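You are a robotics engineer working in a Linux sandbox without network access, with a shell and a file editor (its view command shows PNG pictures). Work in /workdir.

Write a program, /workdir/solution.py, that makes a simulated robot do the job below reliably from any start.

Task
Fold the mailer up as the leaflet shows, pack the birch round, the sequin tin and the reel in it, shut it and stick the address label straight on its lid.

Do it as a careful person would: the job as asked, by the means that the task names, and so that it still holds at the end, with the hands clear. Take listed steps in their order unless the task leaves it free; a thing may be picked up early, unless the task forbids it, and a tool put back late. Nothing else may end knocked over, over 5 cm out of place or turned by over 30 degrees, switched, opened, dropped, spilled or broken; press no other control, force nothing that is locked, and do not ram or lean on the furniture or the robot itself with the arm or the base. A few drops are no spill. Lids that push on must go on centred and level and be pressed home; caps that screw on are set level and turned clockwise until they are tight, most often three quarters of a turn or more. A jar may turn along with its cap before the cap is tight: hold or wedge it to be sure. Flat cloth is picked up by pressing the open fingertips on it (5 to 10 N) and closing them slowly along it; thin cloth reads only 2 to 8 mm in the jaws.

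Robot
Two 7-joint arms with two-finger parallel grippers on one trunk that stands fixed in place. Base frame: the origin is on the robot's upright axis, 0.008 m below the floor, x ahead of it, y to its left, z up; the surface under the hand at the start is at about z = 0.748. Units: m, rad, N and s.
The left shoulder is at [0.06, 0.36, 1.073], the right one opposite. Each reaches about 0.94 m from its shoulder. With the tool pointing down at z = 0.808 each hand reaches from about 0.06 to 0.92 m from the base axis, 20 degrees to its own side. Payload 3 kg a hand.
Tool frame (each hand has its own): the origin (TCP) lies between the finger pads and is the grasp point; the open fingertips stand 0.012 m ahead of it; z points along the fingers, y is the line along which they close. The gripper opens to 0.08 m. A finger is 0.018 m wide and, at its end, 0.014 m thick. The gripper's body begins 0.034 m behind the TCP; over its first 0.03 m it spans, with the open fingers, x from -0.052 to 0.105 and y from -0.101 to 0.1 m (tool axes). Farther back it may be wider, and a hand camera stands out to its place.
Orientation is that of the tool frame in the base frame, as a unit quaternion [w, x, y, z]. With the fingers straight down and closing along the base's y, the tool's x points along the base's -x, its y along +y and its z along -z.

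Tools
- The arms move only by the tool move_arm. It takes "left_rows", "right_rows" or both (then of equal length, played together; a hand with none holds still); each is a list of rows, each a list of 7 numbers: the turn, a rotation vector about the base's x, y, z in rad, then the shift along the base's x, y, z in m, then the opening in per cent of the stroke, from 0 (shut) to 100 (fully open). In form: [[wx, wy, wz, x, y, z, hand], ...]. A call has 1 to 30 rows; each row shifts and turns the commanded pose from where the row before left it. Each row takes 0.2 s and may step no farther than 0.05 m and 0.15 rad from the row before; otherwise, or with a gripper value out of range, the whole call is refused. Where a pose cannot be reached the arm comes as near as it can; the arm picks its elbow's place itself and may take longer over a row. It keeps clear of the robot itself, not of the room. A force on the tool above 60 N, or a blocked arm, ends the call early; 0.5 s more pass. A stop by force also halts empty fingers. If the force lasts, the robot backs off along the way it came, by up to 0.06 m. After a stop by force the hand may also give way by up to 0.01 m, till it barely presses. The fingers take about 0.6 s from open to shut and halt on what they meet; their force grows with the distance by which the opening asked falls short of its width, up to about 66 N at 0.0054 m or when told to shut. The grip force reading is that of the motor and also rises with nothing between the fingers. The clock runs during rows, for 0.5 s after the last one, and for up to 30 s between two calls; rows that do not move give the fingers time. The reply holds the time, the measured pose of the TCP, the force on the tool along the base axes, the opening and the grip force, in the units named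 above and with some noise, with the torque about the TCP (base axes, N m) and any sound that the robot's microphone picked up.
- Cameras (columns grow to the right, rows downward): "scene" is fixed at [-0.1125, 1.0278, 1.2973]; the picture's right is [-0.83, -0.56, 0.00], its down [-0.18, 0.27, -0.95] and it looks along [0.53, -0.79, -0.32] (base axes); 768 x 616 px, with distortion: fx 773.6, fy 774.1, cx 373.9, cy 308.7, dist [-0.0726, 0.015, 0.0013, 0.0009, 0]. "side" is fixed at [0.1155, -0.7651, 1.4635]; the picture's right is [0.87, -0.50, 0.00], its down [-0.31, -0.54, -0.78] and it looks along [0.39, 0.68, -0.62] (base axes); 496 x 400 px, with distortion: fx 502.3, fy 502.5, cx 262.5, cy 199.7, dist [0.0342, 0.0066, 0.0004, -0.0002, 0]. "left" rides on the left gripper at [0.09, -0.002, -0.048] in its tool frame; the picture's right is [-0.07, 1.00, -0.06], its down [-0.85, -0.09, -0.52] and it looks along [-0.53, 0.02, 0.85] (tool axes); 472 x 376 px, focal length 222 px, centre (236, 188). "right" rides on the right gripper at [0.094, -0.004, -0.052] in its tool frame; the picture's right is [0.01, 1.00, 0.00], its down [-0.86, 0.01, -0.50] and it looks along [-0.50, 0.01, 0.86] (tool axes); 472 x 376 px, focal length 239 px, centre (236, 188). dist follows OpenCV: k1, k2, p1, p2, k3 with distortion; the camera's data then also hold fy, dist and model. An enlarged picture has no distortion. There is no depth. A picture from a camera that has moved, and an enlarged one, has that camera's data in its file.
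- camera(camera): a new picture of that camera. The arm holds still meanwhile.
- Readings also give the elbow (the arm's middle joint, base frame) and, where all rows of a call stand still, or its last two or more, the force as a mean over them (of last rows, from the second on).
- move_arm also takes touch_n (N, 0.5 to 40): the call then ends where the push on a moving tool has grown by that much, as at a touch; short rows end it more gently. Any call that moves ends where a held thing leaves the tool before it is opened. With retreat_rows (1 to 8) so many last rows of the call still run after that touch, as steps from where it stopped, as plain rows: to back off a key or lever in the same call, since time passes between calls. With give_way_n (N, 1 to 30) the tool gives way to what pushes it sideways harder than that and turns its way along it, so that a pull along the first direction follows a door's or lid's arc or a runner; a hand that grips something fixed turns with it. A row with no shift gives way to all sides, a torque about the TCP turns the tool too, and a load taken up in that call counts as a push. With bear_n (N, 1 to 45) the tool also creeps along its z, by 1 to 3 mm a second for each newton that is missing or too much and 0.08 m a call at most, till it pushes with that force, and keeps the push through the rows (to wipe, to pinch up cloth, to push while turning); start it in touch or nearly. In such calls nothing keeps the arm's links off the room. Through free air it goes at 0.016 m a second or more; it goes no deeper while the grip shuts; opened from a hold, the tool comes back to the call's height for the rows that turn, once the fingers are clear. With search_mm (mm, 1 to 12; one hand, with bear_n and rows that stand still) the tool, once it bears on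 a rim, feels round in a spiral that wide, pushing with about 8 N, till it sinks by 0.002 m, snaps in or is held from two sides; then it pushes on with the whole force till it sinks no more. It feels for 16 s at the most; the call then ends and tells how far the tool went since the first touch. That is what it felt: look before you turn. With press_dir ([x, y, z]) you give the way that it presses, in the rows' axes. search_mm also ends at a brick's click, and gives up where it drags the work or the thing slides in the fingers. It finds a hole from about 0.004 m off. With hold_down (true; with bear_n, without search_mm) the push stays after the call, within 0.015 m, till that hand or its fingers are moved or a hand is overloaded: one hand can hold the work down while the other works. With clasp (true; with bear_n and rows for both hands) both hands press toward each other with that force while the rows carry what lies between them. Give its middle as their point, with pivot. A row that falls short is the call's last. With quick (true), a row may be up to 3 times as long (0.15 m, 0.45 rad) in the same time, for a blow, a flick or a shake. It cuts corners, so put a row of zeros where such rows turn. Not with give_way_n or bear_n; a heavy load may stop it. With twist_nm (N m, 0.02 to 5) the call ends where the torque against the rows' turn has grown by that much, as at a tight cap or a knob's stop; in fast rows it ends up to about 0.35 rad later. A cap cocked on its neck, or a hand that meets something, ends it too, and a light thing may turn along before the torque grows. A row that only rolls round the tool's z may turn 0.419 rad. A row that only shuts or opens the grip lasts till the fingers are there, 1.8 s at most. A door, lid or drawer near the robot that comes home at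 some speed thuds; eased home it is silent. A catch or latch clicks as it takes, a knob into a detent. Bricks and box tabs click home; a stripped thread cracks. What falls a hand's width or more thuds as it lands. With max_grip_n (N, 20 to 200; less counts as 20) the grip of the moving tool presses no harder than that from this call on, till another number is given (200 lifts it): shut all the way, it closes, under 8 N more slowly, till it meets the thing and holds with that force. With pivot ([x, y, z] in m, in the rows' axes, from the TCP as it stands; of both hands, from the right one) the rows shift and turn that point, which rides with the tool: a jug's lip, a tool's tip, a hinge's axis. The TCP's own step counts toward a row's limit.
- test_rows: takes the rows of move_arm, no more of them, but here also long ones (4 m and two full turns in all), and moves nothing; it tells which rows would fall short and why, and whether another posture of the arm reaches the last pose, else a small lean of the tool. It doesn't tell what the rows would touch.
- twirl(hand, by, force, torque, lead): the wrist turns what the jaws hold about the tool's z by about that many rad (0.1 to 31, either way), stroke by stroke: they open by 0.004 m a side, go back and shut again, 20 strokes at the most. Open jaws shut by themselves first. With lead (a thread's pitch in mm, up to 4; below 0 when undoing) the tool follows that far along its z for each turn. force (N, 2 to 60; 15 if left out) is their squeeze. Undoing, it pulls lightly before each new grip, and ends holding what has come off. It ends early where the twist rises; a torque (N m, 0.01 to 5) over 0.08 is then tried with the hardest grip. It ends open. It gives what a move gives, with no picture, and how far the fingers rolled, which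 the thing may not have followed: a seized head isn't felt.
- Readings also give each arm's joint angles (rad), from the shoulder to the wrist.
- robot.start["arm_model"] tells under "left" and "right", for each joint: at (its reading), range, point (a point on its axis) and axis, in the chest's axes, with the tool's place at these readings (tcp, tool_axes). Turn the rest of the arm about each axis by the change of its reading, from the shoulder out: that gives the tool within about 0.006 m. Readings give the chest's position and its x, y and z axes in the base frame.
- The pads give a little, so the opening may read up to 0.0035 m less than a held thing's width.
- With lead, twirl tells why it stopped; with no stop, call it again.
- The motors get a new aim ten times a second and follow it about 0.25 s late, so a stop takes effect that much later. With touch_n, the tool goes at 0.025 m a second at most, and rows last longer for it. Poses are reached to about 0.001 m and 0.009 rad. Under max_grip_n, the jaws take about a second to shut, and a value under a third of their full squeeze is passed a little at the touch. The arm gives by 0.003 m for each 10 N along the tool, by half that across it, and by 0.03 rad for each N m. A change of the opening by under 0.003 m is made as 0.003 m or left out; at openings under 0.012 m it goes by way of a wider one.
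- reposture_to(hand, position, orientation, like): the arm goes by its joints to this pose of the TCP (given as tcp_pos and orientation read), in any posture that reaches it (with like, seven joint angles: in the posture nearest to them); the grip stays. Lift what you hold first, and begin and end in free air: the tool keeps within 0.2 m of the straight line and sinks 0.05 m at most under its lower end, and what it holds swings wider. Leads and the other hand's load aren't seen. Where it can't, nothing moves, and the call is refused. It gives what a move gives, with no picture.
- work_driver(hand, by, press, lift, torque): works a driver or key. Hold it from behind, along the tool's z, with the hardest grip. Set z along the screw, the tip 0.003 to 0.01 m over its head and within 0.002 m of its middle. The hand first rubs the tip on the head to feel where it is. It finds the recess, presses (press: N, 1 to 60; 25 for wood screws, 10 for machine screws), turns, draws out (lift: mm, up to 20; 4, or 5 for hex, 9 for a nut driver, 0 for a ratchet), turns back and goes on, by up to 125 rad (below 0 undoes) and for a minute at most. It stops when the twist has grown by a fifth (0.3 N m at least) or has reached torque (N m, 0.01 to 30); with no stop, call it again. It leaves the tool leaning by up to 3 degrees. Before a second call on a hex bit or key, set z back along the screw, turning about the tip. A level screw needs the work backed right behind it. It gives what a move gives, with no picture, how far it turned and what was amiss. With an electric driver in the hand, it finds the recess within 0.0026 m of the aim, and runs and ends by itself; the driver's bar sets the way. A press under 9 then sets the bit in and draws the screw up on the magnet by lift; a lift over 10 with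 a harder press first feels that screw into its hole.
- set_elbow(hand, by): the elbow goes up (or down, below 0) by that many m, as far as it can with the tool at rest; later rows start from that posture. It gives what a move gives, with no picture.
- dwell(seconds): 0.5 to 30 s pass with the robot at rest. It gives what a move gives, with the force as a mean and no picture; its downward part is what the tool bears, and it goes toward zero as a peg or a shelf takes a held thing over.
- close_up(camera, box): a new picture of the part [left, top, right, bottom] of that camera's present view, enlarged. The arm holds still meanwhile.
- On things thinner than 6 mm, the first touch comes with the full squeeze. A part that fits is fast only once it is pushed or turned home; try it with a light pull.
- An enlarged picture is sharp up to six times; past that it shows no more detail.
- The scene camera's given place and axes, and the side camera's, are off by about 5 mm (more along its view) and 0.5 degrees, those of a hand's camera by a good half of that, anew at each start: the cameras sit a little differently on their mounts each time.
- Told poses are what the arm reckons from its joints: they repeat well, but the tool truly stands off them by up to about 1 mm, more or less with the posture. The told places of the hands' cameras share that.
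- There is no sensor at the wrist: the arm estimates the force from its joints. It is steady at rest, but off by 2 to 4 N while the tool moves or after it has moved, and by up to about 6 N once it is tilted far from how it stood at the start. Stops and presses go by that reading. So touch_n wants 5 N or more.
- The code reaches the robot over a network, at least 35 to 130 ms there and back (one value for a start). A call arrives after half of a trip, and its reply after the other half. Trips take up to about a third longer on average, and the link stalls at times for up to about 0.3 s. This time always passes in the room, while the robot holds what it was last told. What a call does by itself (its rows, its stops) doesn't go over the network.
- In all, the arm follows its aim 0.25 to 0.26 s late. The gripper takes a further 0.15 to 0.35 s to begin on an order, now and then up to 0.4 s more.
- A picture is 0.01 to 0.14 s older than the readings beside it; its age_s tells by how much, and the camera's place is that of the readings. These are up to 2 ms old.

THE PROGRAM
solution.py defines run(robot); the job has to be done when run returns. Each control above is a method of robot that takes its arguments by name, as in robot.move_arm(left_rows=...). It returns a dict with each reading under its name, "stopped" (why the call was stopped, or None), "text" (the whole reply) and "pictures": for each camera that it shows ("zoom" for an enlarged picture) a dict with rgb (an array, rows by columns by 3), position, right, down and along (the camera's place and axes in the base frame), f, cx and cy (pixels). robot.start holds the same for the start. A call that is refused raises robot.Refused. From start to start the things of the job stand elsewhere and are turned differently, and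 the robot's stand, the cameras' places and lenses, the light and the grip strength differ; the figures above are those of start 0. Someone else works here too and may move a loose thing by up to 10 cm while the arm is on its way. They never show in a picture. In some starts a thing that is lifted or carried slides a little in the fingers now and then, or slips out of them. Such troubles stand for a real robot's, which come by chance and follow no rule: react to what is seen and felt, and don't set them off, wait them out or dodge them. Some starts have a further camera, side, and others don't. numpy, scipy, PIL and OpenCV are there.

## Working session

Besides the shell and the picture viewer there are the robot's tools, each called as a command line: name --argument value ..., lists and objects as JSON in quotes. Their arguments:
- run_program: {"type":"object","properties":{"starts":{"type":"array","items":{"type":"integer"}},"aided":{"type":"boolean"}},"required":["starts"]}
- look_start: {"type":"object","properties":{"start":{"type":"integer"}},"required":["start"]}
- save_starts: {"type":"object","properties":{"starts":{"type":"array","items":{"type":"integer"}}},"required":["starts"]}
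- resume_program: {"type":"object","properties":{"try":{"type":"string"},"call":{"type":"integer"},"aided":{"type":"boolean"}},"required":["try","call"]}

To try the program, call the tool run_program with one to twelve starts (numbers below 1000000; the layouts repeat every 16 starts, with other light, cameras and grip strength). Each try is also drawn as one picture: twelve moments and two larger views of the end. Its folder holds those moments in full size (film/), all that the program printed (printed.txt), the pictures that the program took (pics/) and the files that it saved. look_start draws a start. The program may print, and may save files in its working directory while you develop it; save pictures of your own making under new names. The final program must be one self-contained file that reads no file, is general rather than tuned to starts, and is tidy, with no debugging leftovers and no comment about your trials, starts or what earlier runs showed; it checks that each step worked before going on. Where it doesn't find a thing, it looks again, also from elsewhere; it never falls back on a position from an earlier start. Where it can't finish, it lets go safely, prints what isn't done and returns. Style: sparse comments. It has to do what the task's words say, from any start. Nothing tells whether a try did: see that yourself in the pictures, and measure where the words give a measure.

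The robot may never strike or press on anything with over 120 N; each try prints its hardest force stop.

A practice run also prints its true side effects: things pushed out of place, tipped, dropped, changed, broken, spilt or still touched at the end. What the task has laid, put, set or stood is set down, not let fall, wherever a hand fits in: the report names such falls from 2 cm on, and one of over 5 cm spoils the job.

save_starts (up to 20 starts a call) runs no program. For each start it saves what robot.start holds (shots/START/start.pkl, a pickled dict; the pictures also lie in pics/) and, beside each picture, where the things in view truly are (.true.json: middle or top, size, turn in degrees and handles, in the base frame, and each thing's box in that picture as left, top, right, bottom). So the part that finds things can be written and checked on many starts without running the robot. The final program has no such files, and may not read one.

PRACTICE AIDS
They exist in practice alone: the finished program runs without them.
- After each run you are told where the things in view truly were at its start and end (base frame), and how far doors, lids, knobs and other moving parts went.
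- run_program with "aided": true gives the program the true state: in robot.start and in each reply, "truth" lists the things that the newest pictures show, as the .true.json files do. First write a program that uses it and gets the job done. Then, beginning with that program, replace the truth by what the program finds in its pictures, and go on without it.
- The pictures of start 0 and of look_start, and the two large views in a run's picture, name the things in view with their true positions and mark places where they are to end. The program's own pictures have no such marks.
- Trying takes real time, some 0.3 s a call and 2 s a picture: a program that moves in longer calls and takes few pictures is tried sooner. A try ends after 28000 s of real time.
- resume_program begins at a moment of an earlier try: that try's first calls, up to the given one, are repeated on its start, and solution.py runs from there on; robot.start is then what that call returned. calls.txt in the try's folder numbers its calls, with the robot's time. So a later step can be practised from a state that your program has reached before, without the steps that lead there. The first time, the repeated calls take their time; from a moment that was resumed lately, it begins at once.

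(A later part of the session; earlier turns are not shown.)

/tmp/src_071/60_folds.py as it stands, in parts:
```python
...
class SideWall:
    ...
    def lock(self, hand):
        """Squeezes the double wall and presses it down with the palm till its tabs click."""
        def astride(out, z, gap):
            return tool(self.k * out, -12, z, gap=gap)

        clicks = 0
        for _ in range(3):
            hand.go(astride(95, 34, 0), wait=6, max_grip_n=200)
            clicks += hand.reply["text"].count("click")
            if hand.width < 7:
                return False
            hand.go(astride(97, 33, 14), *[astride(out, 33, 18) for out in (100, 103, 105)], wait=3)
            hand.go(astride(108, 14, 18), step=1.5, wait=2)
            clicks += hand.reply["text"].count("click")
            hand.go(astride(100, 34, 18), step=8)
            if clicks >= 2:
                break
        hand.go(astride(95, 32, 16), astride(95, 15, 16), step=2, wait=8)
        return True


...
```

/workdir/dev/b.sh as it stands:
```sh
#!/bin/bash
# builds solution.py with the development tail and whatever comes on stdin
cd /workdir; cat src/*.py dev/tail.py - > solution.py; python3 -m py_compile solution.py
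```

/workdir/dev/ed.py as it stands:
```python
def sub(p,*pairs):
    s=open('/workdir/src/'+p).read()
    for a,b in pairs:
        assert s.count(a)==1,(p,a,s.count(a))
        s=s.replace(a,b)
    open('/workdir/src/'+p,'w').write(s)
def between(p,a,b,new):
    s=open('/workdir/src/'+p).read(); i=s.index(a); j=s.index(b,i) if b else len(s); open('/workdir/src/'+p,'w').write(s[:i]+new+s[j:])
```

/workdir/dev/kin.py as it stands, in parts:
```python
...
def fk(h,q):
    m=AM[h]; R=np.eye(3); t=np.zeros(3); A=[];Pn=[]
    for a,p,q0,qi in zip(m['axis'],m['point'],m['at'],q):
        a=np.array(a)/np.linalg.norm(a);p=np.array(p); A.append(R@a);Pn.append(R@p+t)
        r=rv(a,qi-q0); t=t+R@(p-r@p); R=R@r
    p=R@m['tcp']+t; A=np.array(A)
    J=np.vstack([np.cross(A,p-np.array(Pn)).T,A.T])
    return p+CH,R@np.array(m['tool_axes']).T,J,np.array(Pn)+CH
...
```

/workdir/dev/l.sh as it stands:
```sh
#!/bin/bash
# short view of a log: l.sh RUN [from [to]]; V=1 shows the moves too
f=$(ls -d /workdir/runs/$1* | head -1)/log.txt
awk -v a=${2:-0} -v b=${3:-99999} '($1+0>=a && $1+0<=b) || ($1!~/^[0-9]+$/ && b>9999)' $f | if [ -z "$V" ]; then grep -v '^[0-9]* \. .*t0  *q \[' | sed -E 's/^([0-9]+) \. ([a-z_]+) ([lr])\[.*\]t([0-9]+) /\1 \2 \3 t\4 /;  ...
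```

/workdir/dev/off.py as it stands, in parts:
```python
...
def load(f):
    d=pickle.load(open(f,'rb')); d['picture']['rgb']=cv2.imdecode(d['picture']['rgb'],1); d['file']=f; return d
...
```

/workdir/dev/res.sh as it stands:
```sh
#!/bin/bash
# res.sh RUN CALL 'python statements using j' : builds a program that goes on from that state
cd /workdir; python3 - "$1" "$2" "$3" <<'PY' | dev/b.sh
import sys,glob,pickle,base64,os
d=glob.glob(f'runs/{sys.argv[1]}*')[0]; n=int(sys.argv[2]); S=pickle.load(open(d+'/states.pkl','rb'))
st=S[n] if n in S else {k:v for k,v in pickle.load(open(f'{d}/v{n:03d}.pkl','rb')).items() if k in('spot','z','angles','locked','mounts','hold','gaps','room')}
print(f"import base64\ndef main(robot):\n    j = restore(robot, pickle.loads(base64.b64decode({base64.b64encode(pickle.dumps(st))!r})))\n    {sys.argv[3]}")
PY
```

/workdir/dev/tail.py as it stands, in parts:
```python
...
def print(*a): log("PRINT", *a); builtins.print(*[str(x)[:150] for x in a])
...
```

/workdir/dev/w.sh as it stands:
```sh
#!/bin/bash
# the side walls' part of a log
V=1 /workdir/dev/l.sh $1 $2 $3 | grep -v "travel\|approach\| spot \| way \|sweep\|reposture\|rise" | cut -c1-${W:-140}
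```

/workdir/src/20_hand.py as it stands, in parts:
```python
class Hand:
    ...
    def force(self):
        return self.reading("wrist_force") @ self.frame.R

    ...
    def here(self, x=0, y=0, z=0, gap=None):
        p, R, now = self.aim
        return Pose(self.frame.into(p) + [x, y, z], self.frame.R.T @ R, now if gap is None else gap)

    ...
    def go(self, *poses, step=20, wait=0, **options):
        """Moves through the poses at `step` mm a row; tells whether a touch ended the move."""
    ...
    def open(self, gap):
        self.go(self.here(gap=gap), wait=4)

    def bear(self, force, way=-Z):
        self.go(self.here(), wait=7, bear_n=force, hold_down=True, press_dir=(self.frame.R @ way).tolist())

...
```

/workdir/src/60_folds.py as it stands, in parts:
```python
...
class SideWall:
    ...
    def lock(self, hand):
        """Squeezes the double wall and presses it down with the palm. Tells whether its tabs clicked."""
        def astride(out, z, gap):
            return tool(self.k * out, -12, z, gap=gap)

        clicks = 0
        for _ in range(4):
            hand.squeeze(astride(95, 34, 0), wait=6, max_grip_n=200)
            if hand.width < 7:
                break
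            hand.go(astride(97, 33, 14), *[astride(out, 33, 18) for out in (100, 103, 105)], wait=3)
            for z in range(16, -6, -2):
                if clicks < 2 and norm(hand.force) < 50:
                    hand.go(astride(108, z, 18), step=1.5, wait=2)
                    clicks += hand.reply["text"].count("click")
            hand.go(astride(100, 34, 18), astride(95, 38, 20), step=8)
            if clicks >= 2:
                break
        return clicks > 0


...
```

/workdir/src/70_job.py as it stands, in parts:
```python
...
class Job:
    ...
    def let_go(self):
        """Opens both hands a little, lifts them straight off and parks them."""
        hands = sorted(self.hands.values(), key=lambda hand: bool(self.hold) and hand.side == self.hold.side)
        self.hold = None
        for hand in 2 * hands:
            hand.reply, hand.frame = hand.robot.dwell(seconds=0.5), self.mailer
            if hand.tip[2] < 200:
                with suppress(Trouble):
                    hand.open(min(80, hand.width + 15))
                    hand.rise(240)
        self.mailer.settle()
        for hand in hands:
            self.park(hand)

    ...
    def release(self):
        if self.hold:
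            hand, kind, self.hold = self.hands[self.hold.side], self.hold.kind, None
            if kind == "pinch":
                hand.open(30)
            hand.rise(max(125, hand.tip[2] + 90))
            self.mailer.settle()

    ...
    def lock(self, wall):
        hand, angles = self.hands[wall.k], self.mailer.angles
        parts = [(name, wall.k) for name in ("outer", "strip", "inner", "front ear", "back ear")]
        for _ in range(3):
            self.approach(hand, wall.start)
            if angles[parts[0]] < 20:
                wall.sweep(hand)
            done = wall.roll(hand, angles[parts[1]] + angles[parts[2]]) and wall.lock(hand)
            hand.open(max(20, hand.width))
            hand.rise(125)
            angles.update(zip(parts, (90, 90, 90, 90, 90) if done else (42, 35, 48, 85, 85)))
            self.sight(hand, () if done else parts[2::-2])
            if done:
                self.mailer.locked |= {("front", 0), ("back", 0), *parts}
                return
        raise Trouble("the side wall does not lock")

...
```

resume_program --try "071_start108" --call 207 --aided true

```text
start 108: the program ran to its end; ended at 683 s after 72 calls; force stops 0; side effects: post box front is still touched; picture: runs/073_start108/film.png
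truly, at the start (base frame, m): mailer middle [0.537, 0.086, 0.733], turned -101.0 degrees; birch round middle [0.528, 0.483, 0.749], turned -114.0 degrees; mailer inside top [0.54, 0.085, 0.735], turned -101.0 degrees; sequin tin middle [0.462, 0.54, 0.749], turned 56.0 degrees; reel middle [0.409, 0.581, 0.749], turned -126.0 degrees; address label middle [0.518, -0.225, 0.807], turned -84.0 degrees; mailer right outer wall middle [0.512, -0.045, 0.733], turned to 0.0 degrees (shut 90.0, open 0.0); mailer right front ear middle [0.421, -0.016, 0.733], turned to -0.0 degrees (shut 90.0, open 0.0); mailer right wall top middle [0.504, -0.082, 0.733], turned to 0.0 degrees (shut 90.0, open 0.0); mailer front wall middle [0.442, 0.104, 0.733], turned to 0.0 degrees (shut 90.0, open 0.0); mailer right inner wall middle [0.497, -0.118, 0.733], turned to 0.0 degrees (shut 90.0, open 0.0); mailer right back ear middle [0.607, -0.052, 0.733], turned to 0.0 degrees (shut 90.0, open 0.0); goods board middle [0.468, 0.514, 0.736], turned -129.0 degrees; mailer back wall middle [0.631, 0.068, 0.733], turned to -0.0 degrees (shut 90.0, open 0.0); label feeder middle [0.544, -0.222, 0.769], turned -84.0 degrees; mailer left front ear middle [0.467, 0.224, 0.733], turned to -0.0 degrees (shut 90.0, open 0.0)
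truly, at the end (base frame, m): mailer middle [0.491, 0.121, 0.733], turned -105.0 degrees; birch round middle [0.528, 0.483, 0.749], turned -114.0 degrees; mailer inside top [0.494, 0.12, 0.735], turned -105.0 degrees; sequin tin middle [0.462, 0.54, 0.749], turned 56.0 degrees; reel middle [0.409, 0.581, 0.749], turned -126.0 degrees; address label middle [0.518, -0.225, 0.807], turned -84.0 degrees; mailer left front ear middle [0.483, 0.222, 0.767], turned to 89.5 degrees (shut 90.0, open 0.0); mailer front wall middle [0.431, 0.137, 0.768], turned to 90.0 degrees (shut 90.0, open 0.0); mailer right wall top middle [0.466, 0.029, 0.803], turned to 80.7 degrees (shut 90.0, open 0.0); mailer left inner wall middle [0.514, 0.209, 0.769], turned to 90.2 degrees (shut 90.0, open 0.0); mailer left outer wall middle [0.516, 0.216, 0.768], turned to 89.6 degrees (shut 90.0, open 0.0); mailer left wall top middle [0.515, 0.213, 0.802], turned to 89.2 degrees (shut 90.0, open 0.0); mailer right inner wall middle [0.467, 0.033, 0.77], turned to 98.6 degrees (shut 90.0, open 0.0); mailer right outer wall middle [0.465, 0.026, 0.768], turned to 89.7 degrees (shut 90.0, open 0.0); mailer left back ear middle [0.549, 0.204, 0.767], turned to 89.5 degrees (shut 90.0, open 0.0); mailer right lid wing middle [0.555, 0.015, 0.862], turned to 92.0 degrees (shut 90.0, open 0.0)
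truly, parts that move: mailer right outer wall turns from 90 (shut) to 0 (open) degrees: 0 at the start, 0 to 90.4 on the way, 89.7 at the end; mailer right front ear turns from 90 (shut) to 0 (open) degrees: -0 at the start, -59.3 to 142.6 on the way, 89.6 at the end; mailer right wall top turns from 90 (shut) to 0 (open) degrees: 0 at the start, -0.1 to 81.7 on the way, 80.7 at the end; mailer front wall turns from 90 (shut) to 0 (open) degrees: 0 at the start, 0 to 155.3 on the way, 90 at the end; mailer right inner wall turns from 90 (shut) to 0 (open) degrees: 0 at the start, 0 to 132.2 on the way, 98.6 at the end; mailer right back ear turns from 90 (shut) to 0 (open) degrees: 0 at the start, 0 to 143.5 on the way, 89.6 at the end; mailer back wall turns from 90 (shut) to 0 (open) degrees: -0 at the start, -0 to 92.2 on the way, 88 at the end; mailer left front ear turns from 90 (shut) to 0 (open) degrees: -0 at the start, -59.3 to 142.6 on the way, 89.5 at the end
```

```bash
cd /workdir && dev/w.sh 073 9
```

```text
9 . first_side r[86.7 170.6 25.5] F[1 -1 0] w12.9 M[460 92 -95]t0
10 . close r[86.7 170.6 25.5] F[1 -1 0] w2.8 M[460 92 -95]t0
11 . first_side r[88.2 93.8 101.3] F[3 4 3] w2.8 M[455 92 -96]t0 BW=87 L=-79
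13 . first_side r[87. 70.3 114.9] F[1 3 1] w2.8 M[457 91 -96]t0 BW=92 L=-52
14 . bear r[86.4 70.4 114.8] F[3 3 19] w2.8 M[457 92 -96]t0
15 . open l[-63.4 -61.5 38.2] F[0 3 0] w29.7 M[457 92 -96]t0
20 fit 0.81 err [1. 0.3 -0.1] 
26 . roll l[-221.8 -12.3 98.2] F[0 1 -1] w31.8 M[453 93 -95]t0
27 . roll l[-100.4 -11.8 76.1] F[-2 1 2] w31.8 M[453 93 -95]t0 LFE=90 LBE=90 LLW=93 LOW=90 LWT=7 LIW=65
28 . squeeze l[-92.4 -12.4 34.8] F[5 0 3] w17.8 M[452 94 -95]t0 FW=87 LWT=34 LIW=131
29 . squeeze l[-96.8 -13. 33.7] F[-1 1 -1] w9.8 M[452 95 -95]t0 LWT=52 LIW=125
30 . lock l[-103.3 -11.8 32.4] F[7 4 -2] w19.2 M[452 98 -96]t0 RLW=88
31 . lock l[-103.7 -11.5 27.8] F[9 -2 34] w18.5 M[452 98 -96]t0 LWT=70 LIW=108
32 . lock l[-103.7 -11.4 27.8] F[9 -3 40] w18.2 M[452 98 -96]t0
33 . lock l[-103.6 -11.4 27.8] F[9 -5 46] w18.2 M[452 98 -96]t0
34 . lock l[-103.6 -11.4 27.7] F[9 -6 53] w18.2 M[452 98 -96]t0
35 . lock l[-96. -13.4 37.2] F[-2 1 -2] w18.9 M[452 98 -96]t0 L=-49 LWT=54 LIW=111
36 . squeeze l[-97.6 -13.8 34.4] F[-7 -1 3] w8.8 M[452 95 -96]t0 LWT=59 LIW=121
37 . lock l[-103.7 -12.5 32.3] F[5 3 -1] w18.5 M[452 96 -96]t0
38 . lock l[-103.5 -11.9 25.6] F[10 -4 28] w17.8 M[452 97 -96]t0 LWT=90 LIW=90 heard: click, click
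39 . lock l[-94. -12.8 37.6] F[0 3 0] w21.0 M[452 96 -96]t0
40 . open l[-94. -12.8 37.6] F[0 3 0] w21.0 M[452 96 -96]t0
42 fit 0.79 err [0.9 -0.9 0.1] L:-54/-50 LBE:94/90
43 . open r[90.1 77.2 103. ] F[1 -1 2] w29.7 M[451 96 -96]t2 L=-56
46 == second side cpu 7
50 fit 0.92 err [1.2 -0.6 0. ] 
52 . pinch_front l[-61.2 -60.7 37.9] F[-1 1 1] w50.0 M[450 96 -96]t0
53 . close l[-61.6 -60.6 38. ] F[-1 1 0] w2.8 M[452 97 -96]t0
54 . slide l[447.4 195.6 38. ] F[1 0 0] w2.8 M[491 121 -105]t0 FW=90
57 fit 0.80 err [-1.2 -0.9 0.4] 
63 . roll r[220. -11.5 97.8] F[2 0 0] w31.8 M[491 121 -105]t0
64 . roll r[97.5 -11.8 77.3] F[4 -1 1] w31.8 M[491 122 -105]t0 RFE=90 ROW=90 RWT=7 RIW=61
65 . squeeze r[89.3 -11.4 36.4] F[-3 -2 6] w18.2 M[491 121 -105]t0 RWT=31 RIW=132
66 . squeeze r[93.7 -11.6 33.5] F[1 -1 1] w9.1 M[491 121 -105]t0 RWT=56 RIW=123
67 . lock r[101. -12.6 33.1] F[-5 -2 0] w19.2 M[490 119 -105]t0
68 . lock r[100.3 -11.2 26.5] F[-3 -5 22] w17.8 M[490 119 -105]t0 RWT=82 RIW=99 heard: click, click
69 . lock r[93.4 -12. 38. ] F[1 -1 1] w21.3 M[491 121 -105]t0
70 . open r[93.4 -12. 38. ] F[1 -1 1] w21.3 M[491 121 -105]t0
72 fit 0.86 err [0.6 -1.1 0.1] RWT:90/81 RIW:90/99
72 end cpu 10
```

```bash
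cd /workdir && python3 - <<'E'
exec(open('dev/ed.py').read())
sub('20_hand.py',('''    def bear(self,''','''    def loosen(self, gap):
        """Takes any downward push off before opening, so that the hand does not drop."""
        lift = max(0, self.force[2]) / 2.2
        self.go(*2 * [self.here(z=lift)], self.here(z=lift, gap=gap), wait=4)

    def bear(self,'''))
sub('70_job.py',("hand.open(min(80, hand.width + 15))","hand.loosen(min(80, hand.width + 15))"),("hand.open(30)","hand.loosen(30)"),
 ("hand.open(max(20, hand.width))","hand.loosen(max(20, hand.width))"))
sub('60_folds.py',('''            hand.go(astride(100, 34, 18), astride(95, 38, 20), step=8)
            if clicks >= 2:
                break
''','''            hand.go(astride(100, 34, 18), step=8)
            if clicks >= 2:
                hand.go(astride(95, 32, 16), astride(95, 15, 16), step=2, wait=8)
                break
'''))
E
dev/res.sh 071_start102 225 "$(cat dev/sides.txt)" && echo ok
```

```text
ok
```

resume_program --try "071_start102" --call 224 --aided true

```text
start 102: the program ran to its end; ended at 726 s after 66 calls; force stops 0; side effects: post box front is still touched; picture: runs/074_start102/film.png
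truly, at the start (base frame, m): mailer middle [0.595, -0.121, 0.747], turned -104.0 degrees; birch round middle [0.786, 0.267, 0.763], turned -108.0 degrees; mailer inside top [0.599, -0.122, 0.749], turned -104.0 degrees; sequin tin middle [0.804, 0.346, 0.763], turned 124.0 degrees; reel middle [0.776, 0.152, 0.763], turned -89.0 degrees; address label middle [0.594, -0.47, 0.821], turned -65.0 degrees; mailer right back ear middle [0.657, -0.263, 0.747], turned to 0.0 degrees (shut 90.0, open 0.0); mailer right outer wall middle [0.563, -0.25, 0.747], turned to 0.0 degrees (shut 90.0, open 0.0); mailer back wall middle [0.688, -0.145, 0.747], turned to -0.0 degrees (shut 90.0, open 0.0); mailer right wall top middle [0.553, -0.287, 0.747], turned to 0.0 degrees (shut 90.0, open 0.0); mailer left front ear middle [0.533, 0.021, 0.747], turned to -0.0 degrees (shut 90.0, open 0.0); mailer left inner wall middle [0.646, 0.08, 0.747], turned to 0.0 degrees (shut 90.0, open 0.0); mailer right lid wing middle [0.753, -0.278, 0.747], turned to 0.0 degrees (shut 90.0, open 0.0); mailer right inner wall middle [0.544, -0.323, 0.747], turned to 0.0 degrees (shut 90.0, open 0.0); mailer left wall top middle [0.637, 0.044, 0.747], turned to 0.0 degrees (shut 90.0, open 0.0); mailer lid middle [0.78, -0.168, 0.747], turned to -0.0 degrees (shut 90.0, open 0.0)
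truly, at the end (base frame, m): mailer middle [0.589, -0.018, 0.747], turned -90.0 degrees; birch round middle [0.786, 0.267, 0.763], turned -108.0 degrees; mailer inside top [0.593, -0.018, 0.749], turned -90.0 degrees; sequin tin middle [0.804, 0.346, 0.763], turned 124.0 degrees; reel middle [0.776, 0.152, 0.763], turned -89.0 degrees; address label middle [0.594, -0.47, 0.821], turned -65.0 degrees; mailer left front ear middle [0.555, 0.077, 0.781], turned to 89.6 degrees (shut 90.0, open 0.0); mailer front wall middle [0.527, -0.018, 0.782], turned to 89.9 degrees (shut 90.0, open 0.0); mailer right wall top middle [0.589, -0.113, 0.817], turned to 88.1 degrees (shut 90.0, open 0.0); mailer left inner wall middle [0.589, 0.073, 0.784], turned to 98.8 degrees (shut 90.0, open 0.0); mailer left outer wall middle [0.589, 0.08, 0.782], turned to 89.7 degrees (shut 90.0, open 0.0); mailer left wall top middle [0.589, 0.077, 0.817], turned to 80.5 degrees (shut 90.0, open 0.0); mailer right inner wall middle [0.589, -0.11, 0.783], turned to 91.3 degrees (shut 90.0, open 0.0); mailer right outer wall middle [0.589, -0.117, 0.782], turned to 89.6 degrees (shut 90.0, open 0.0); mailer left back ear middle [0.623, 0.077, 0.781], turned to 89.6 degrees (shut 90.0, open 0.0); mailer right lid wing middle [0.681, -0.106, 0.875], turned to 89.4 degrees (shut 90.0, open 0.0)
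truly, parts that move: mailer right back ear turns from 90 (shut) to 0 (open) degrees: 0 at the start, 0 to 145.2 on the way, 89.5 at the end; mailer right outer wall turns from 90 (shut) to 0 (open) degrees: 0 at the start, 0 to 90.4 on the way, 89.6 at the end; mailer back wall turns from 90 (shut) to 0 (open) degrees: -0 at the start, -0 to 92.2 on the way, 86.8 at the end; mailer right wall top turns from 90 (shut) to 0 (open) degrees: 0 at the start, 0 to 89.1 on the way, 88.1 at the end; mailer left front ear turns from 90 (shut) to 0 (open) degrees: -0 at the start, -48.1 to 141.4 on the way, 89.6 at the end; mailer left inner wall turns from 90 (shut) to 0 (open) degrees: 0 at the start, 0 to 126.9 on the way, 98.8 at the end; mailer right lid wing turns from 90 (shut) to 0 (open) degrees: 0 at the start, 0 to 156 on the way, 89.4 at the end; mailer right inner wall turns from 90 (shut) to 0 (open) degrees: 0 at the start, 0 to 127.9 on the way, 91.3 at the end
```

```bash
cd /workdir && dev/w.sh 074 9
```

```text
9 . close r[86.9 170.4 25.5] F[-2 -1 3] w2.9 M[580 -129 -110]t0 RLW=90
10 . first_side r[89.2 92.9 100.7] F[1 5 2] w2.9 M[576 -128 -111]t1 BW=89 L=-83
12 . first_side r[88.1 70.6 114.8] F[1 5 3] w2.9 M[577 -128 -111]t0 BW=92 L=-54
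13 . bear r[87.6 70.6 114.4] F[3 7 20] w2.9 M[577 -128 -111]t0
14 . loosen l[-60.3 -62. 39.2] F[1 0 0] w29.9 M[576 -126 -110]t0
19 fit 0.83 err [-0.5 -0.5 -0.7] RLW:93/89
25 . roll l[-222.1 -11.3 98.8] F[0 1 1] w32.0 M[572 -125 -110]t0
26 . roll l[-99.8 -12.2 77.1] F[-3 1 3] w31.7 M[571 -125 -110]t0 L=-51 LFE=90 LBE=90 LLW=88 LOW=90 LWT=8 LIW=63
27 . squeeze l[-92.5 -11.8 36.3] F[-1 -1 7] w14.6 M[571 -124 -111]t0 FW=86 LWT=43 LIW=127
28 . squeeze l[-95. -11.6 36. ] F[0 1 7] w8.8 M[571 -124 -111]t0 LWT=59 LIW=121
29 . lock l[-102.9 -12.5 32.5] F[7 2 2] w18.5 M[571 -121 -111]t0
30 . lock l[-103.9 -10.1 27.2] F[4 -4 20] w17.7 M[573 -120 -112]t0 LWT=81 LIW=99 RLW=87 heard: click, click
31 . lock l[-99.5 -11.4 33.6] F[1 1 1] w17.7 M[571 -120 -112]t0
32 . lock l[-94.5 -9.2 27.3] F[-2 -5 25] w15.6 M[571 -122 -112]t0 BW=87
33 . loosen l[-94.2 -11. 27.4] F[1 1 4] w20.0 M[570 -122 -111]t0
35 fit 0.84 err [1.1 -0.9 0. ] L:-53/-49 LLW:93/88 LWT:90/80 LIW:90/99 RLW:93/88
36 . loosen r[89.8 79.7 113.3] F[0 2 0] w29.9 M[566 -125 -110]t0
39 == second side cpu 5
43 fit 0.86 err [-0.2 -1.5 -0.3] BW:90/87 LLW:93/88 LWT:90/80 LIW:90/99
45 . pinch_front l[-60.7 -62. 38.5] F[1 -1 2] w49.9 M[566 -125 -110]t0
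46 . close l[-60.8 -61.8 38.9] F[1 0 3] w2.9 M[566 -125 -111]t0 FW=90
47 . slide l[528.1 40.7 39.2] F[1 0 2] w2.9 M[589 -18 -90]t0
50 fit 0.87 err [-0.2 -2.9 0. ] BW:90/87 LWT:90/80 LIW:90/99
56 . roll r[221.7 -11.3 97.1] F[-2 2 3] w32.0 M[589 -18 -90]t0
57 . roll r[99.4 -11.5 76.4] F[0 2 3] w32.0 M[589 -18 -90]t0 RFE=90 RBE=90 ROW=90 RWT=6 RIW=62
58 . squeeze r[90.6 -11.6 33.4] F[-6 0 3] w15.6 M[589 -20 -90]t0 RWT=41 RIW=128
59 . squeeze r[93.4 -11.9 33.1] F[-4 0 1] w8.8 M[588 -19 -90]t0 RWT=59 RIW=120
60 . lock r[100.8 -12.3 32.1] F[-10 -3 2] w19.0 M[588 -22 -91]t0
61 . lock r[101. -10.4 26.5] F[-12 -7 24] w18.5 M[589 -22 -91]t0 RWT=82 RIW=98 heard: click, click
62 . lock r[99. -11.9 31.6] F[-4 0 -2] w18.2 M[588 -21 -91]t1
63 . lock r[92.7 -9.3 25.6] F[2 -5 25] w15.1 M[590 -17 -90]t0 RWT=89 RIW=91
64 . loosen r[94.1 -11.2 26.2] F[0 0 2] w20.3 M[589 -18 -90]t0
66 fit 0.90 err [0.8 -3.4 -0.1] LWT:90/80 LIW:90/99 RLW:93/89
66 end cpu 7
```

```bash
cd /workdir && python3 - <<'E'
exec(open('dev/ed.py').read())
sub('60_folds.py',('''                hand.go(astride(95, 32, 16), astride(95, 15, 16), step=2, wait=8)
''','''                hand.go(astride(95, 32, 16), astride(95, 2, 16), step=1.5, touch_n=36)
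                hand.robot.dwell(seconds=2)
'''))
E
dev/res.sh 071_start102 225 "$(cat dev/sides.txt)" && echo ok
```

```text
ok
```

resume_program --try "071_start102" --call 224 --aided true

```text
start 102: the program ran to its end; ended at 731 s after 68 calls; force stops 0; side effects: post box front is still touched; picture: runs/075_start102/film.png
truly, at the start (base frame, m): mailer middle [0.595, -0.121, 0.747], turned -104.0 degrees; birch round middle [0.786, 0.267, 0.763], turned -108.0 degrees; mailer inside top [0.599, -0.122, 0.749], turned -104.0 degrees; sequin tin middle [0.804, 0.346, 0.763], turned 124.0 degrees; reel middle [0.776, 0.152, 0.763], turned -89.0 degrees; address label middle [0.594, -0.47, 0.821], turned -65.0 degrees; mailer right back ear middle [0.657, -0.263, 0.747], turned to 0.0 degrees (shut 90.0, open 0.0); mailer right outer wall middle [0.563, -0.25, 0.747], turned to 0.0 degrees (shut 90.0, open 0.0); mailer back wall middle [0.688, -0.145, 0.747], turned to -0.0 degrees (shut 90.0, open 0.0); mailer right wall top middle [0.553, -0.287, 0.747], turned to 0.0 degrees (shut 90.0, open 0.0); mailer left front ear middle [0.533, 0.021, 0.747], turned to -0.0 degrees (shut 90.0, open 0.0); mailer left inner wall middle [0.646, 0.08, 0.747], turned to 0.0 degrees (shut 90.0, open 0.0); mailer right lid wing middle [0.753, -0.278, 0.747], turned to 0.0 degrees (shut 90.0, open 0.0); mailer right inner wall middle [0.544, -0.323, 0.747], turned to 0.0 degrees (shut 90.0, open 0.0); mailer left wall top middle [0.637, 0.044, 0.747], turned to 0.0 degrees (shut 90.0, open 0.0); mailer lid middle [0.78, -0.168, 0.747], turned to -0.0 degrees (shut 90.0, open 0.0)
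truly, at the end (base frame, m): mailer middle [0.59, -0.018, 0.747], turned -90.0 degrees; birch round middle [0.786, 0.267, 0.763], turned -108.0 degrees; mailer inside top [0.594, -0.018, 0.749], turned -90.0 degrees; reel middle [0.776, 0.152, 0.763], turned -89.0 degrees; address label middle [0.594, -0.47, 0.821], turned -65.0 degrees; mailer left front ear middle [0.556, 0.077, 0.78], turned to 89.5 degrees (shut 90.0, open 0.0); mailer front wall middle [0.529, -0.018, 0.782], turned to 90.0 degrees (shut 90.0, open 0.0); mailer right wall top middle [0.59, -0.113, 0.816], turned to 88.8 degrees (shut 90.0, open 0.0); mailer left inner wall middle [0.59, 0.073, 0.782], turned to 90.6 degrees (shut 90.0, open 0.0); mailer left outer wall middle [0.59, 0.08, 0.782], turned to 89.6 degrees (shut 90.0, open 0.0); mailer left wall top middle [0.59, 0.077, 0.816], turned to 88.8 degrees (shut 90.0, open 0.0); mailer right inner wall middle [0.59, -0.11, 0.782], turned to 90.6 degrees (shut 90.0, open 0.0); mailer right outer wall middle [0.59, -0.117, 0.782], turned to 89.6 degrees (shut 90.0, open 0.0); mailer right lid wing middle [0.681, -0.105, 0.875], turned to 89.7 degrees (shut 90.0, open 0.0); mailer right front ear middle [0.556, -0.113, 0.78], turned to 89.5 degrees (shut 90.0, open 0.0); mailer right back ear middle [0.624, -0.113, 0.781], turned to 89.5 degrees (shut 90.0, open 0.0)
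truly, parts that move: mailer right back ear turns from 90 (shut) to 0 (open) degrees: 0 at the start, 0 to 90.1 on the way, 89.5 at the end; mailer right outer wall turns from 90 (shut) to 0 (open) degrees: 0 at the start, 0 to 90.4 on the way, 89.6 at the end; mailer back wall turns from 90 (shut) to 0 (open) degrees: -0 at the start, -0 to 92.2 on the way, 89.3 at the end; mailer right wall top turns from 90 (shut) to 0 (open) degrees: 0 at the start, 0 to 88.8 on the way, 88.8 at the end; mailer left front ear turns from 90 (shut) to 0 (open) degrees: -0 at the start, -0 to 90 on the way, 89.5 at the end; mailer left inner wall turns from 90 (shut) to 0 (open) degrees: 0 at the start, 0 to 126.9 on the way, 90.6 at the end; mailer right lid wing turns from 90 (shut) to 0 (open) degrees: 0 at the start, 0 to 92.6 on the way, 89.7 at the end; mailer right inner wall turns from 90 (shut) to 0 (open) degrees: 0 at the start, 0 to 125.4 on the way, 90.6 at the end
```

```bash
cd /workdir && dev/w.sh 075 29 | grep "lock\|loosen"; dev/l.sh 071_start109 160 | cut -c1-200 | head -20;  Q=1 V=1 dev/l.sh 071_start109 160 170 | cut -c1-200
```

```text
29 . lock l[-103. -12.3 32.2] F[7 2 0] w18.5 M[570 -121 -111]t1
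30 . lock l[-104.3 -10.1 27.2] F[5 -4 20] w17.9 M[571 -120 -112]t0 LWT=81 LIW=100 heard: click, click
31 . lock l[-101. -11.7 33.1] F[1 0 0] w17.9 M[569 -121 -111]t0
32 . lock l[-94.5 -8. 26.6] F[-3 -1 6] w15.1 M[569 -122 -111]t0 LWT=89 LIW=90
34 . loosen l[-94.6 -8.1 28.5] F[-1 0 0] w20.0 M[568 -123 -110]t0
37 . loosen r[89.1 79.3 112.8] F[0 1 0] w29.9 M[565 -126 -109]t0
61 . lock r[101.1 -13.1 33. ] F[-10 -1 2] w19.0 M[589 -22 -91]t0
62 . lock r[101.1 -11.7 26.7] F[-12 -3 22] w18.2 M[589 -22 -91]t0 RWT=81 RIW=100 heard: click, click
63 . lock r[99. -12.8 32.9] F[-4 2 -2] w18.2 M[589 -21 -91]t1
64 . lock r[91.8 -9.7 25.8] F[0 1 4] w15.1 M[590 -18 -90]t0 RWT=89 RIW=91
66 . loosen r[91.7 -9.1 27. ] F[0 1 1] w20.3 M[590 -18 -90]t0
169 fit 0.85 err [0.1 -0.6 -0.4] LIW:72/44
169 fit 0.83 err [0. -0.6 -0.4] LIW:72/44
169 spot [411. -131.6 -65.4] 0.27 stay
171 fit 0.81 err [0.2 -0.1 -0.4] LOW:120/1
175 travel l left hand out of reach, approached as far as the arm can: row 9 (row 9: the arm would meet the other arm; short by 0.016 m and 0.017 rad)
175 PRINT creasing the front ear: it found no way there; nothing moved
175 PRINT Gave up at creasing the front ear. Not done: fold the mailer, pack the goods, shut the lid, stick the label on.
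178 rise l left hand out of reach, approached as far as the arm can: row 1 (row 1: the arm would meet the other arm; short by 0.023 m and 0.0 rad)
186 end cpu 67
162 . travel l[399.7 208.6 239.8] F[-1 0 0] w15.0 M[411 -131 -65]t0 q [1. -0.5 -0.6 2.7 -0.4 0.9 0.7]
163 . reposture l[400.5 209.6 239.9] F[0 -1 1] w15.0 M[411 -131 -65]t0 q [0.4 -0.4 0. 2.7 0. 0.9 0.4]
164 . travel r[401.4 -470.9 240. ] F[2 -1 0] w17.7 M[411 -131 -65]t0 q [-0.5 -0.5 0.2 2.8 0.1 0.9 -0.4]
165 . travel l[370.7 -61.3 259.5] F[2 0 0] w79.8 M[411 -131 -65]t0 q [0.7 -0. 0.3 2.2 0. 0.9 0.1]
167 . travel l[400.4 208.6 240.3] F[0 0 0] w79.8 M[411 -131 -65]t0 q [0.4 -0.4 0. 2.7 0. 0.9 0.4]
168 . travel r[420.9 -200.9 259.8] F[1 0 1] w80.0 M[411 -131 -65]t0 q [-0.1 -0.5 0.5 2.6 0.3 0.9 -0.6]
169 fit 0.85 err [0.1 -0.6 -0.4] LIW:72/44
169 fit 0.83 err [0. -0.6 -0.4] LIW:72/44
169 spot [411. -131.6 -65.4] 0.27 stay
170 . travel r[61.9 -61.7 124.8] F[1 2 1] w50.0 M[411 -131 -65]t0 q [0.1 -0.2 0.3 2.9 0.1 0.5 -1.7]
```

```bash
cd /workdir && python3 - <<'E'
exec(open('dev/ed.py').read())
sub('60_folds.py',('''                hand.robot.dwell(seconds=2)
''',''))
E
Q=1 V=1 dev/l.sh 071_start109 131 141 | cut -c1-260; Q=1 V=1 dev/l.sh 071_start109 172 178 | cut -c1-260; ls runs/071_start109/pics | tail -5; ls runs/071_start109/film; cat dev/kin.py | head -30
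```

```text
132 . open l[-126.1 -88.6 127.7] F[-1 1 1] w15.0 M[411 -131 -66]t0 q [0.1 0.2 0.9 2.5 -0.2 0.6 1.7]
133 . rise l[-126.2 -88.7 129. ] F[-1 0 0] w15.0 M[411 -130 -66]t0 left hand out of reach, approached as far as the arm can: row 1 (row 1: the arm would meet the other arm; short by 0.027 m and 0.0 rad) q [0.1 0.1 0.9 2.5 -0.2 0.6 1.7]
134 . rise l[-181.5 -92.7 240.8] F[0 0 0] w15.0 M[411 -130 -65]t0 q [0.3 -0.5 0.8 2.6 0.4 0.9 1.2]
136 . open r[62.3 -59.8 37.5] F[2 2 0] w17.7 M[411 -130 -66]t0 q [0.3 0.2 0.1 2.8 -0.1 0.1 -1.5]
137 . rise r[62. -60. 240.3] F[1 1 -2] w17.7 M[411 -130 -66]t0 q [0.3 -0.5 0.1 2.8 0.1 0.9 -1.6]
140 . travel l[400.5 209.5 239.5] F[0 -1 -1] w15.0 M[411 -130 -66]t0 q [0.1 -0.5 0.3 2.7 0.2 0.9 0.3]
141 . travel r[401. -471.2 239.7] F[3 -1 0] w17.7 M[411 -130 -66]t0 q [-0.4 -0.5 0.1 2.8 0.1 0.9 -0.4]
172 . approach r[61.1 -61.1 125.3] F[0 3 1] w50.0 M[411 -131 -65]t0 q [0.1 -0.2 0.3 2.9 0.2 0.5 -1.7]
173 . pinch_front r[60.9 -61.4 38. ] F[1 -1 1] w50.0 M[411 -131 -65]t0 q [0.1 0.2 0.2 2.8 -0.2 0.1 -1.4]
174 . close r[61. -61.5 38.1] F[0 0 0] w2.7 M[410 -131 -65]t0 q [0.1 0.2 0.2 2.8 -0.2 0.1 -1.4]
175 . travel l[-115.6 -93.9 130.6] F[0 -1 1] w0.0 M[410 -131 -65]t0 left hand out of reach, approached as far as the arm can: row 9 (row 9: the arm would meet the other arm; short by 0.016 m and 0.017 rad) q [0.6 0.1 0.5 2.5 -0.1 0.6 1.6]
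175 PRINT creasing the front ear: it found no way there; nothing moved
175 PRINT Gave up at creasing the front ear. Not done: fold the mailer, pack the goods, shut the lid, stick the label on.
177 . open l[-115.5 -94. 130.6] F[-1 -1 1] w15.0 M[410 -131 -65]t0 q [0.6 0.1 0.5 2.5 -0.1 0.6 1.6]
178 . rise l[-115.8 -93.8 135.7] F[0 -1 0] w15.0 M[410 -131 -65]t0 left hand out of reach, approached as far as the arm can: row 1 (row 1: the arm would meet the other arm; short by 0.023 m and 0.0 rad) q [0.6 0.1 0.5 2.5 -0.1 0.6 1.6]
203_left.png
206_right.json
206_right.png
209_right.json
209_right.png
00_0s.png
01_20s.png
02_48s.png
03_64s.png
04_93s.png
05_124s.png
06_156s.png
07_190s.png
08_254s.png
09_303s.png
10_398s.png
11_470s.png
import pickle,numpy as np
from scipy.spatial.transform import Rotation as Rot
_d=pickle.load(open('/workdir/shots/0/start.pkl','rb')); AM=_d['arm_model']; CH=np.array([0,0,1.073])
def rot(axis, deg): return Rot.from_rotvec(np.radians(deg) * np.eye(3)["xyz".index(axis)]).as_matrix()
def rv(a,t):
    K=np.array([[0,-a[2],a[1]],[a[2],0,-a[0]],[-a[1],a[0],0]]); return np.eye(3)+np.sin(t)*K+(1-np.cos(t))*K@K
def fk(h,q):
    m=AM[h]; R=np.eye(3); t=np.zeros(3); A=[];Pn=[]
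    for a,p,q0,qi in zip(m['axis'],m['point'],m['at'],q):
        a=np.array(a)/np.linalg.norm(a);p=np.array(p); A.append(R@a);Pn.append(R@p+t)
        r=rv(a,qi-q0); t=t+R@(p-r@p); R=R@r
    p=R@m['tcp']+t; A=np.array(A)
    J=np.vstack([np.cross(A,p-np.array(Pn)).T,A.T])
    return p+CH,R@np.array(m['tool_axes']).T,J,np.array(Pn)+CH
def ik(h,p,R,q,it=60):
    lo,hi=np.array(AM[h]['range']).T; q=np.array(q,float)
    for i in range(it):
        a,B,J,_=fk(h,q); e=np.r_[p-a,0.2*Rot.from_matrix(R@B.T).as_rotvec()]; J=J*np.r_[1,1,1,.2,.2,.2][:,None]
        if np.linalg.norm(e)<2e-4: break
        free=np.ones(7)
        for k in range(3):
            Jf=J*free; d=Jf.T@np.linalg.solve(Jf@Jf.T+1e-4*np.eye(6),e)
            bad=((q+d<lo)|(q+d>hi))&(free>0)
            if not bad.any(): break
            free[bad]=0
        q=np.clip(q+d*min(1,0.2/(np.abs(d).max()+1e-9)),lo,hi)
    return q,np.linalg.norm(e)
D0=np.array([[0,-1,0],[-1,0,0],[0,0,-1.]])
def pose(M,x,y,z,yaw=0,rx=0,ry=0):
    F=rot('z',M[2]); R=F@rot('x',rx)@rot('y',ry)@rot('z',yaw)@D0
```

View /workdir/runs/071_start109/film/10_398s.png

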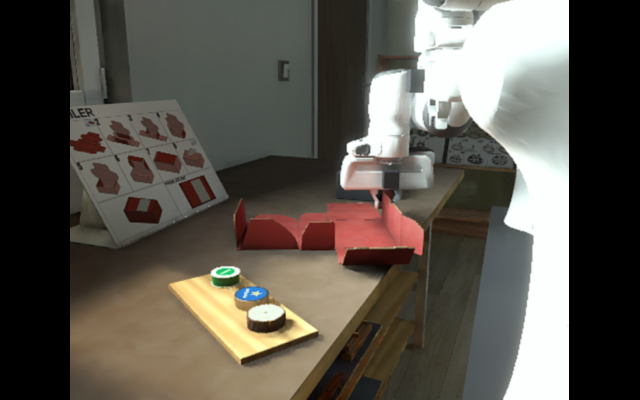

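```bash
cd /workdir && V=1 dev/l.sh 071_start109 95 131 | grep -E "spot|==|PRINT|reach" | cut -c1-220; cat > /tmp/k1.py <<'E'
exec(open('/workdir/dev/kin.py').read())
np.set_printoptions(precision=0,suppress=True)
for h,q in (('left',[0.6,0.1,0.5,2.5,-0.1,0.6,1.6]),('right',[0.1,0.2,0.2,2.8,-0.2,0.1,-1.4])):
    p,R,J,P=fk(h,q); print(h,p*1e3); print((P*1e3)[[1,3,5,6]])
E
python3 /tmp/k1.py; grep -h "other arm" runs/0{63,71}_*/log.txt | grep -v start109 | cut -c1-120 | head -20
```

```text
107 == creasing the inner cpu 24
107 spot [411.6 -130.5 -65.6] 0.24 stay
129 == creasing the front ear cpu 27
129 spot [410.4 -130.6 -65.6] 0.26 stay
130 . travel l[-125.8 -88.7 127.6] F[-1 1 1] w0.0 M[411 -131 -65]t0 left hand out of reach, approached as far as the arm can: row 5 (row 5: the arm would meet the other arm; short by 0.027 m and 0.0 rad)
130 PRINT creasing the front ear: it found no way there; nothing moved
left [266. -52. 887.]
[[  60.  360. 1073.]
 [ 123.  269. 1380.]
 [ 235.   20. 1097.]
 [ 267.  -56.  986.]]
right [ 412. -227.  797.]
[[  60. -360. 1073.]
 [ 200. -330. 1367.]
 [ 327. -276.  999.]
 [ 408. -230.  897.]]
42 . fold l[ 69.9 -59.7  58.6] F[-2 -2  1] w0.0 M[ 525  211 -160]t1 FW=101 left hand out of reach, approached as far as 
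45 . rise l[ 70.7 -60.3  60.6] F[ 2 -2 -1] w14.5 M[ 525  211 -160]t3  left hand out of reach, approached as far as the a
46 . rise l[ 70.7 -60.3  60.5] F[ 1 -2 -1] w14.5 M[ 525  211 -160]t3  left hand out of reach, approached as far as the a
49 . rise l[ 70.4 -60.1  60.6] F[ 0 -3 -1] w28.7 M[ 525  211 -160]t4  left hand out of reach, approached as far as the a
50 . rise l[ 70.4 -60.1  60.6] F[ 0 -3 -1] w28.7 M[ 525  211 -160]t4  left hand out of reach, approached as far as the a
53 . rise l[ 70.4 -59.7  60.8] F[ 1 -2 -1] w43.2 M[ 525  211 -160]t3  left hand out of reach, approached as far as the a
54 . rise l[ 70.4 -59.6  60.8] F[ 1 -2 -1] w43.2 M[ 525  211 -160]t3  left hand out of reach, approached as far as the a
43 . fold l[-80.9 -34.4  49.6] F[ 2 -2  3] w0.0 M[ 504 -276  -70]t0 FW=125 left hand out of reach, approached as far as 
46 . rise l[-82.2 -33.9  87.6] F[ 0 -1 -1] w15.2 M[ 503 -276  -69]t0 FW=72 left hand out of reach, approached as far as 
47 . rise l[-82.1 -34.2  87.5] F[ 0 -1 -1] w15.2 M[ 503 -276  -69]t0  left hand out of reach, approached as far as the a
50 . rise l[-82.4 -34.3  87.8] F[ 0  0 -1] w30.0 M[ 503 -276  -69]t0  left hand out of reach, approached as far as the a
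51 . rise l[-82.4 -34.3  87.7] F[ 0  0 -1] w30.0 M[ 503 -276  -69]t0  left hand out of reach, approached as far as the a
54 . rise l[-81.5 -34.3  88.2] F[0 0 0] w45.1 M[ 503 -276  -69]t0  left hand out of reach, approached as far as the arm 
55 . rise l[-81.5 -34.3  88.2] F[0 0 0] w45.1 M[ 503 -276  -69]t0  left hand out of reach, approached as far as the arm 
128 . fold r[ 84.4 -17.1  42.9] F[1 2 1] w0.0 M[ 440 -101  -99]t0 RFE=125 right hand out of reach, approached as far as 
126 . fold r[ 75.3 -20.6  42.7] F[ 3  1 -1] w0.0 M[ 390  -39 -105]t0 RFE=135 right hand out of reach, approached as far 
129 . rise r[ 76.  -20.8 117.4] F[ 4  2 -4] w14.9 M[ 390  -40 -105]t1 RFE=79 right hand out of reach, approached as far 
130 . rise r[ 75.8 -20.9 118.9] F[ 2  1 -4] w14.9 M[ 390  -40 -105]t1  right hand out of reach, approached as far as the
250 . rise r[ 60.9 -62.  196.7] F[-2  1 -1] w29.9 M[516 181 -89]t0  right hand out of reach, approached as far as the ar
281 . rise r[ 93.1 -12.  132.4] F[0 1 1] w35.1 M[498 181 -90]t0  right hand out of reach, approached as far as the arm c
```

```bash
cd /workdir && cat dev/off.py dev/t5.py dev/ov.py; python3 - <<'E'
import glob,pickle
for f in sorted(glob.glob('/workdir/runs/0[67][13]_start*/v*.pkl')):
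    d=pickle.load(open(f,'rb'))
    if 'find_mailer' in d['who'] and d['side']==1: print(f[14:],end=' ')
E
```

```text
# offline access to the program's parts and to saved views
import sys,glob,pickle,time,json,os
exec("".join(open(f).read() for f in sorted(glob.glob('/workdir/src/*.py'))))
np.set_printoptions(precision=1, suppress=True, linewidth=220)
class Rb: start=pickle.load(open('/workdir/shots/0/start.pkl','rb'))
def load(f):
    d=pickle.load(open(f,'rb')); d['picture']['rgb']=cv2.imdecode(d['picture']['rgb'],1); d['file']=f; return d
def job_of(d):
    j=Job(Rb); m=j.mailer; m.spot,m.z,m.angles,m.locked=d['spot'].copy(),d['z'],dict(d['angles']),set(d['locked'])
    for k in SIDES: j.hands[k].mount=d['mounts'][k].copy()
    return j
def view_of(j,d): return View(d['picture'],j.hands[d['side']],Pose(*d['own']),Pose(*d['other']))
def save(tiles,cols,name='v/a.png'):
    tiles=[np.clip(np.nan_to_num(t),0,255).astype(np.uint8) for t in tiles]
    while len(tiles)%cols: tiles.append(tiles[0]*0)
    cv2.imwrite(name,np.vstack([np.hstack(tiles[i:i+cols]) for i in range(0,len(tiles),cols)])[:,:,::-1])
NAMES = {("front", 0): "front wall", ("back", 0): "back wall", ("lid", 0): "lid", ("flap", 0): "tuck flap"}
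for _k, _s in ((-1, "left"), (1, "right")):
    for _a, _b in (("front ear", "front ear"), ("back ear", "back ear"), ("wing", "lid wing"), ("outer", "outer wall"), ("strip", "wall top"), ("inner", "inner wall")):
        NAMES[_a, _k] = f"{_s} {_b}"
AB = {k: "".join(w[0] for w in n.split()).upper() for k, n in NAMES.items()}
def tang(d): return {k: d['truth']["mailer " + n]["now"] for k, n in NAMES.items() if "mailer " + n in d['truth']}
def tspot(d,n='mailer'): t=d['truth'][n]; return np.array([t["centre"][0]*1e3,t["centre"][1]*1e3,t["yaw"]])
def set_true(j,d): j.mailer.angles.update(tang(d)); j.mailer.spot=tspot(d)
def overlay(j,v,d,z=1.5):
    im=cv2.resize(d['picture']['rgb'],None,fx=z,fy=z); o=Outline(j.mailer,v).match(3)
    e=np.zeros(len(o.at)); e[o.good]=abs(o.errors(*map(np.array,zip(*folded(j.mailer.angles).values()))))<1.5
    for p,ok,f in zip(o.at,e,o.fall):
        if abs(p).max()<2000: cv2.circle(im,tuple(int(x) for x in (p+.5)*z),1,(0,255,0) if ok else (255,255,0) if np.isfinite(f) else (0,120,255),-1)
    return im
def vw(r,n): return load(glob.glob(f'/workdir/runs/{r}*/v{n:03d}.pkl')[0])
# refit of all sightings from the saved prior; prints the doubtful ones
exec(open('dev/off.py').read())
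E=[]
for f in sorted(glob.glob(sys.argv[1]+'/v*.pkl')):
    d=load(f)
    if d['who'][-1]!='sight' or 'mailer' not in d['truth']: continue
    j=job_of(d); v=view_of(j,d); m=j.mailer; q=fit_mailer(m,[v]); e=m.spot-tspot(d); e[2]=wrap(e[2]); E.append([q,*abs(e)])
    if q<.58 or abs(e).max()>2: print(f[5:],round(q,2),e,d['who'][-3:-1])
print(len(E),np.percentile(E,[0,50,95],axis=0).round(2).tolist())
# overlay: run, view numbers; 't' as first argument uses the truth
exec(open('dev/off.py').read())
a=sys.argv[1:]; t=a[0]=='t'; a=a[t:]; T=[]
for n in a[1:]:
    d=vw(a[0],int(n)); j=job_of(d); v=view_of(j,d)
    if t: set_true(j,d)
    print(n,d['who'],round(fit_mailer(j.mailer,[v]),2)); T.append(overlay(j,v,d,1.5 if len(a)<6 else 1))
save(T,min(len(T),2 if len(a)<6 else 3))
061_start10/v066.pkl 061_start10/v100.pkl 063_start100/v048.pkl 063_start100/v081.pkl 063_start100/v503.pkl 063_start100/v537.pkl 063_start102/v080.pkl 063_start102/v103.pkl 063_start102/v273.pkl 063_start102/v295.pkl 063_start96/v142.pkl 063_start98/v144.pkl 063_start99/v230.pkl 063_start99/v256.pkl 071_start101/v296.pkl 071_start101/v335.pkl 071_start101/v391.pkl 071_start101/v401.pkl 071_start102/v259.pkl 071_start102/v310.pkl 071_start105/v120.pkl 071_start105/v363.pkl 071_start105/v466.pkl 071_start105/v481.pkl 071_start107/v257.pkl 071_start107/v336.pkl 071_start107/v391.pkl 071_start107/v401.pkl 071_start108/v269.pkl 071_start108/v279.pkl 071_start109/v146.pkl 071_start109/v169.pkl 071_start110/v255.pkl 071_start110/v308.pkl 071_start111/v328.pkl 071_start111/v352.pkl 071_start99/v263.pkl 071_start99/v273.pkl 
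```

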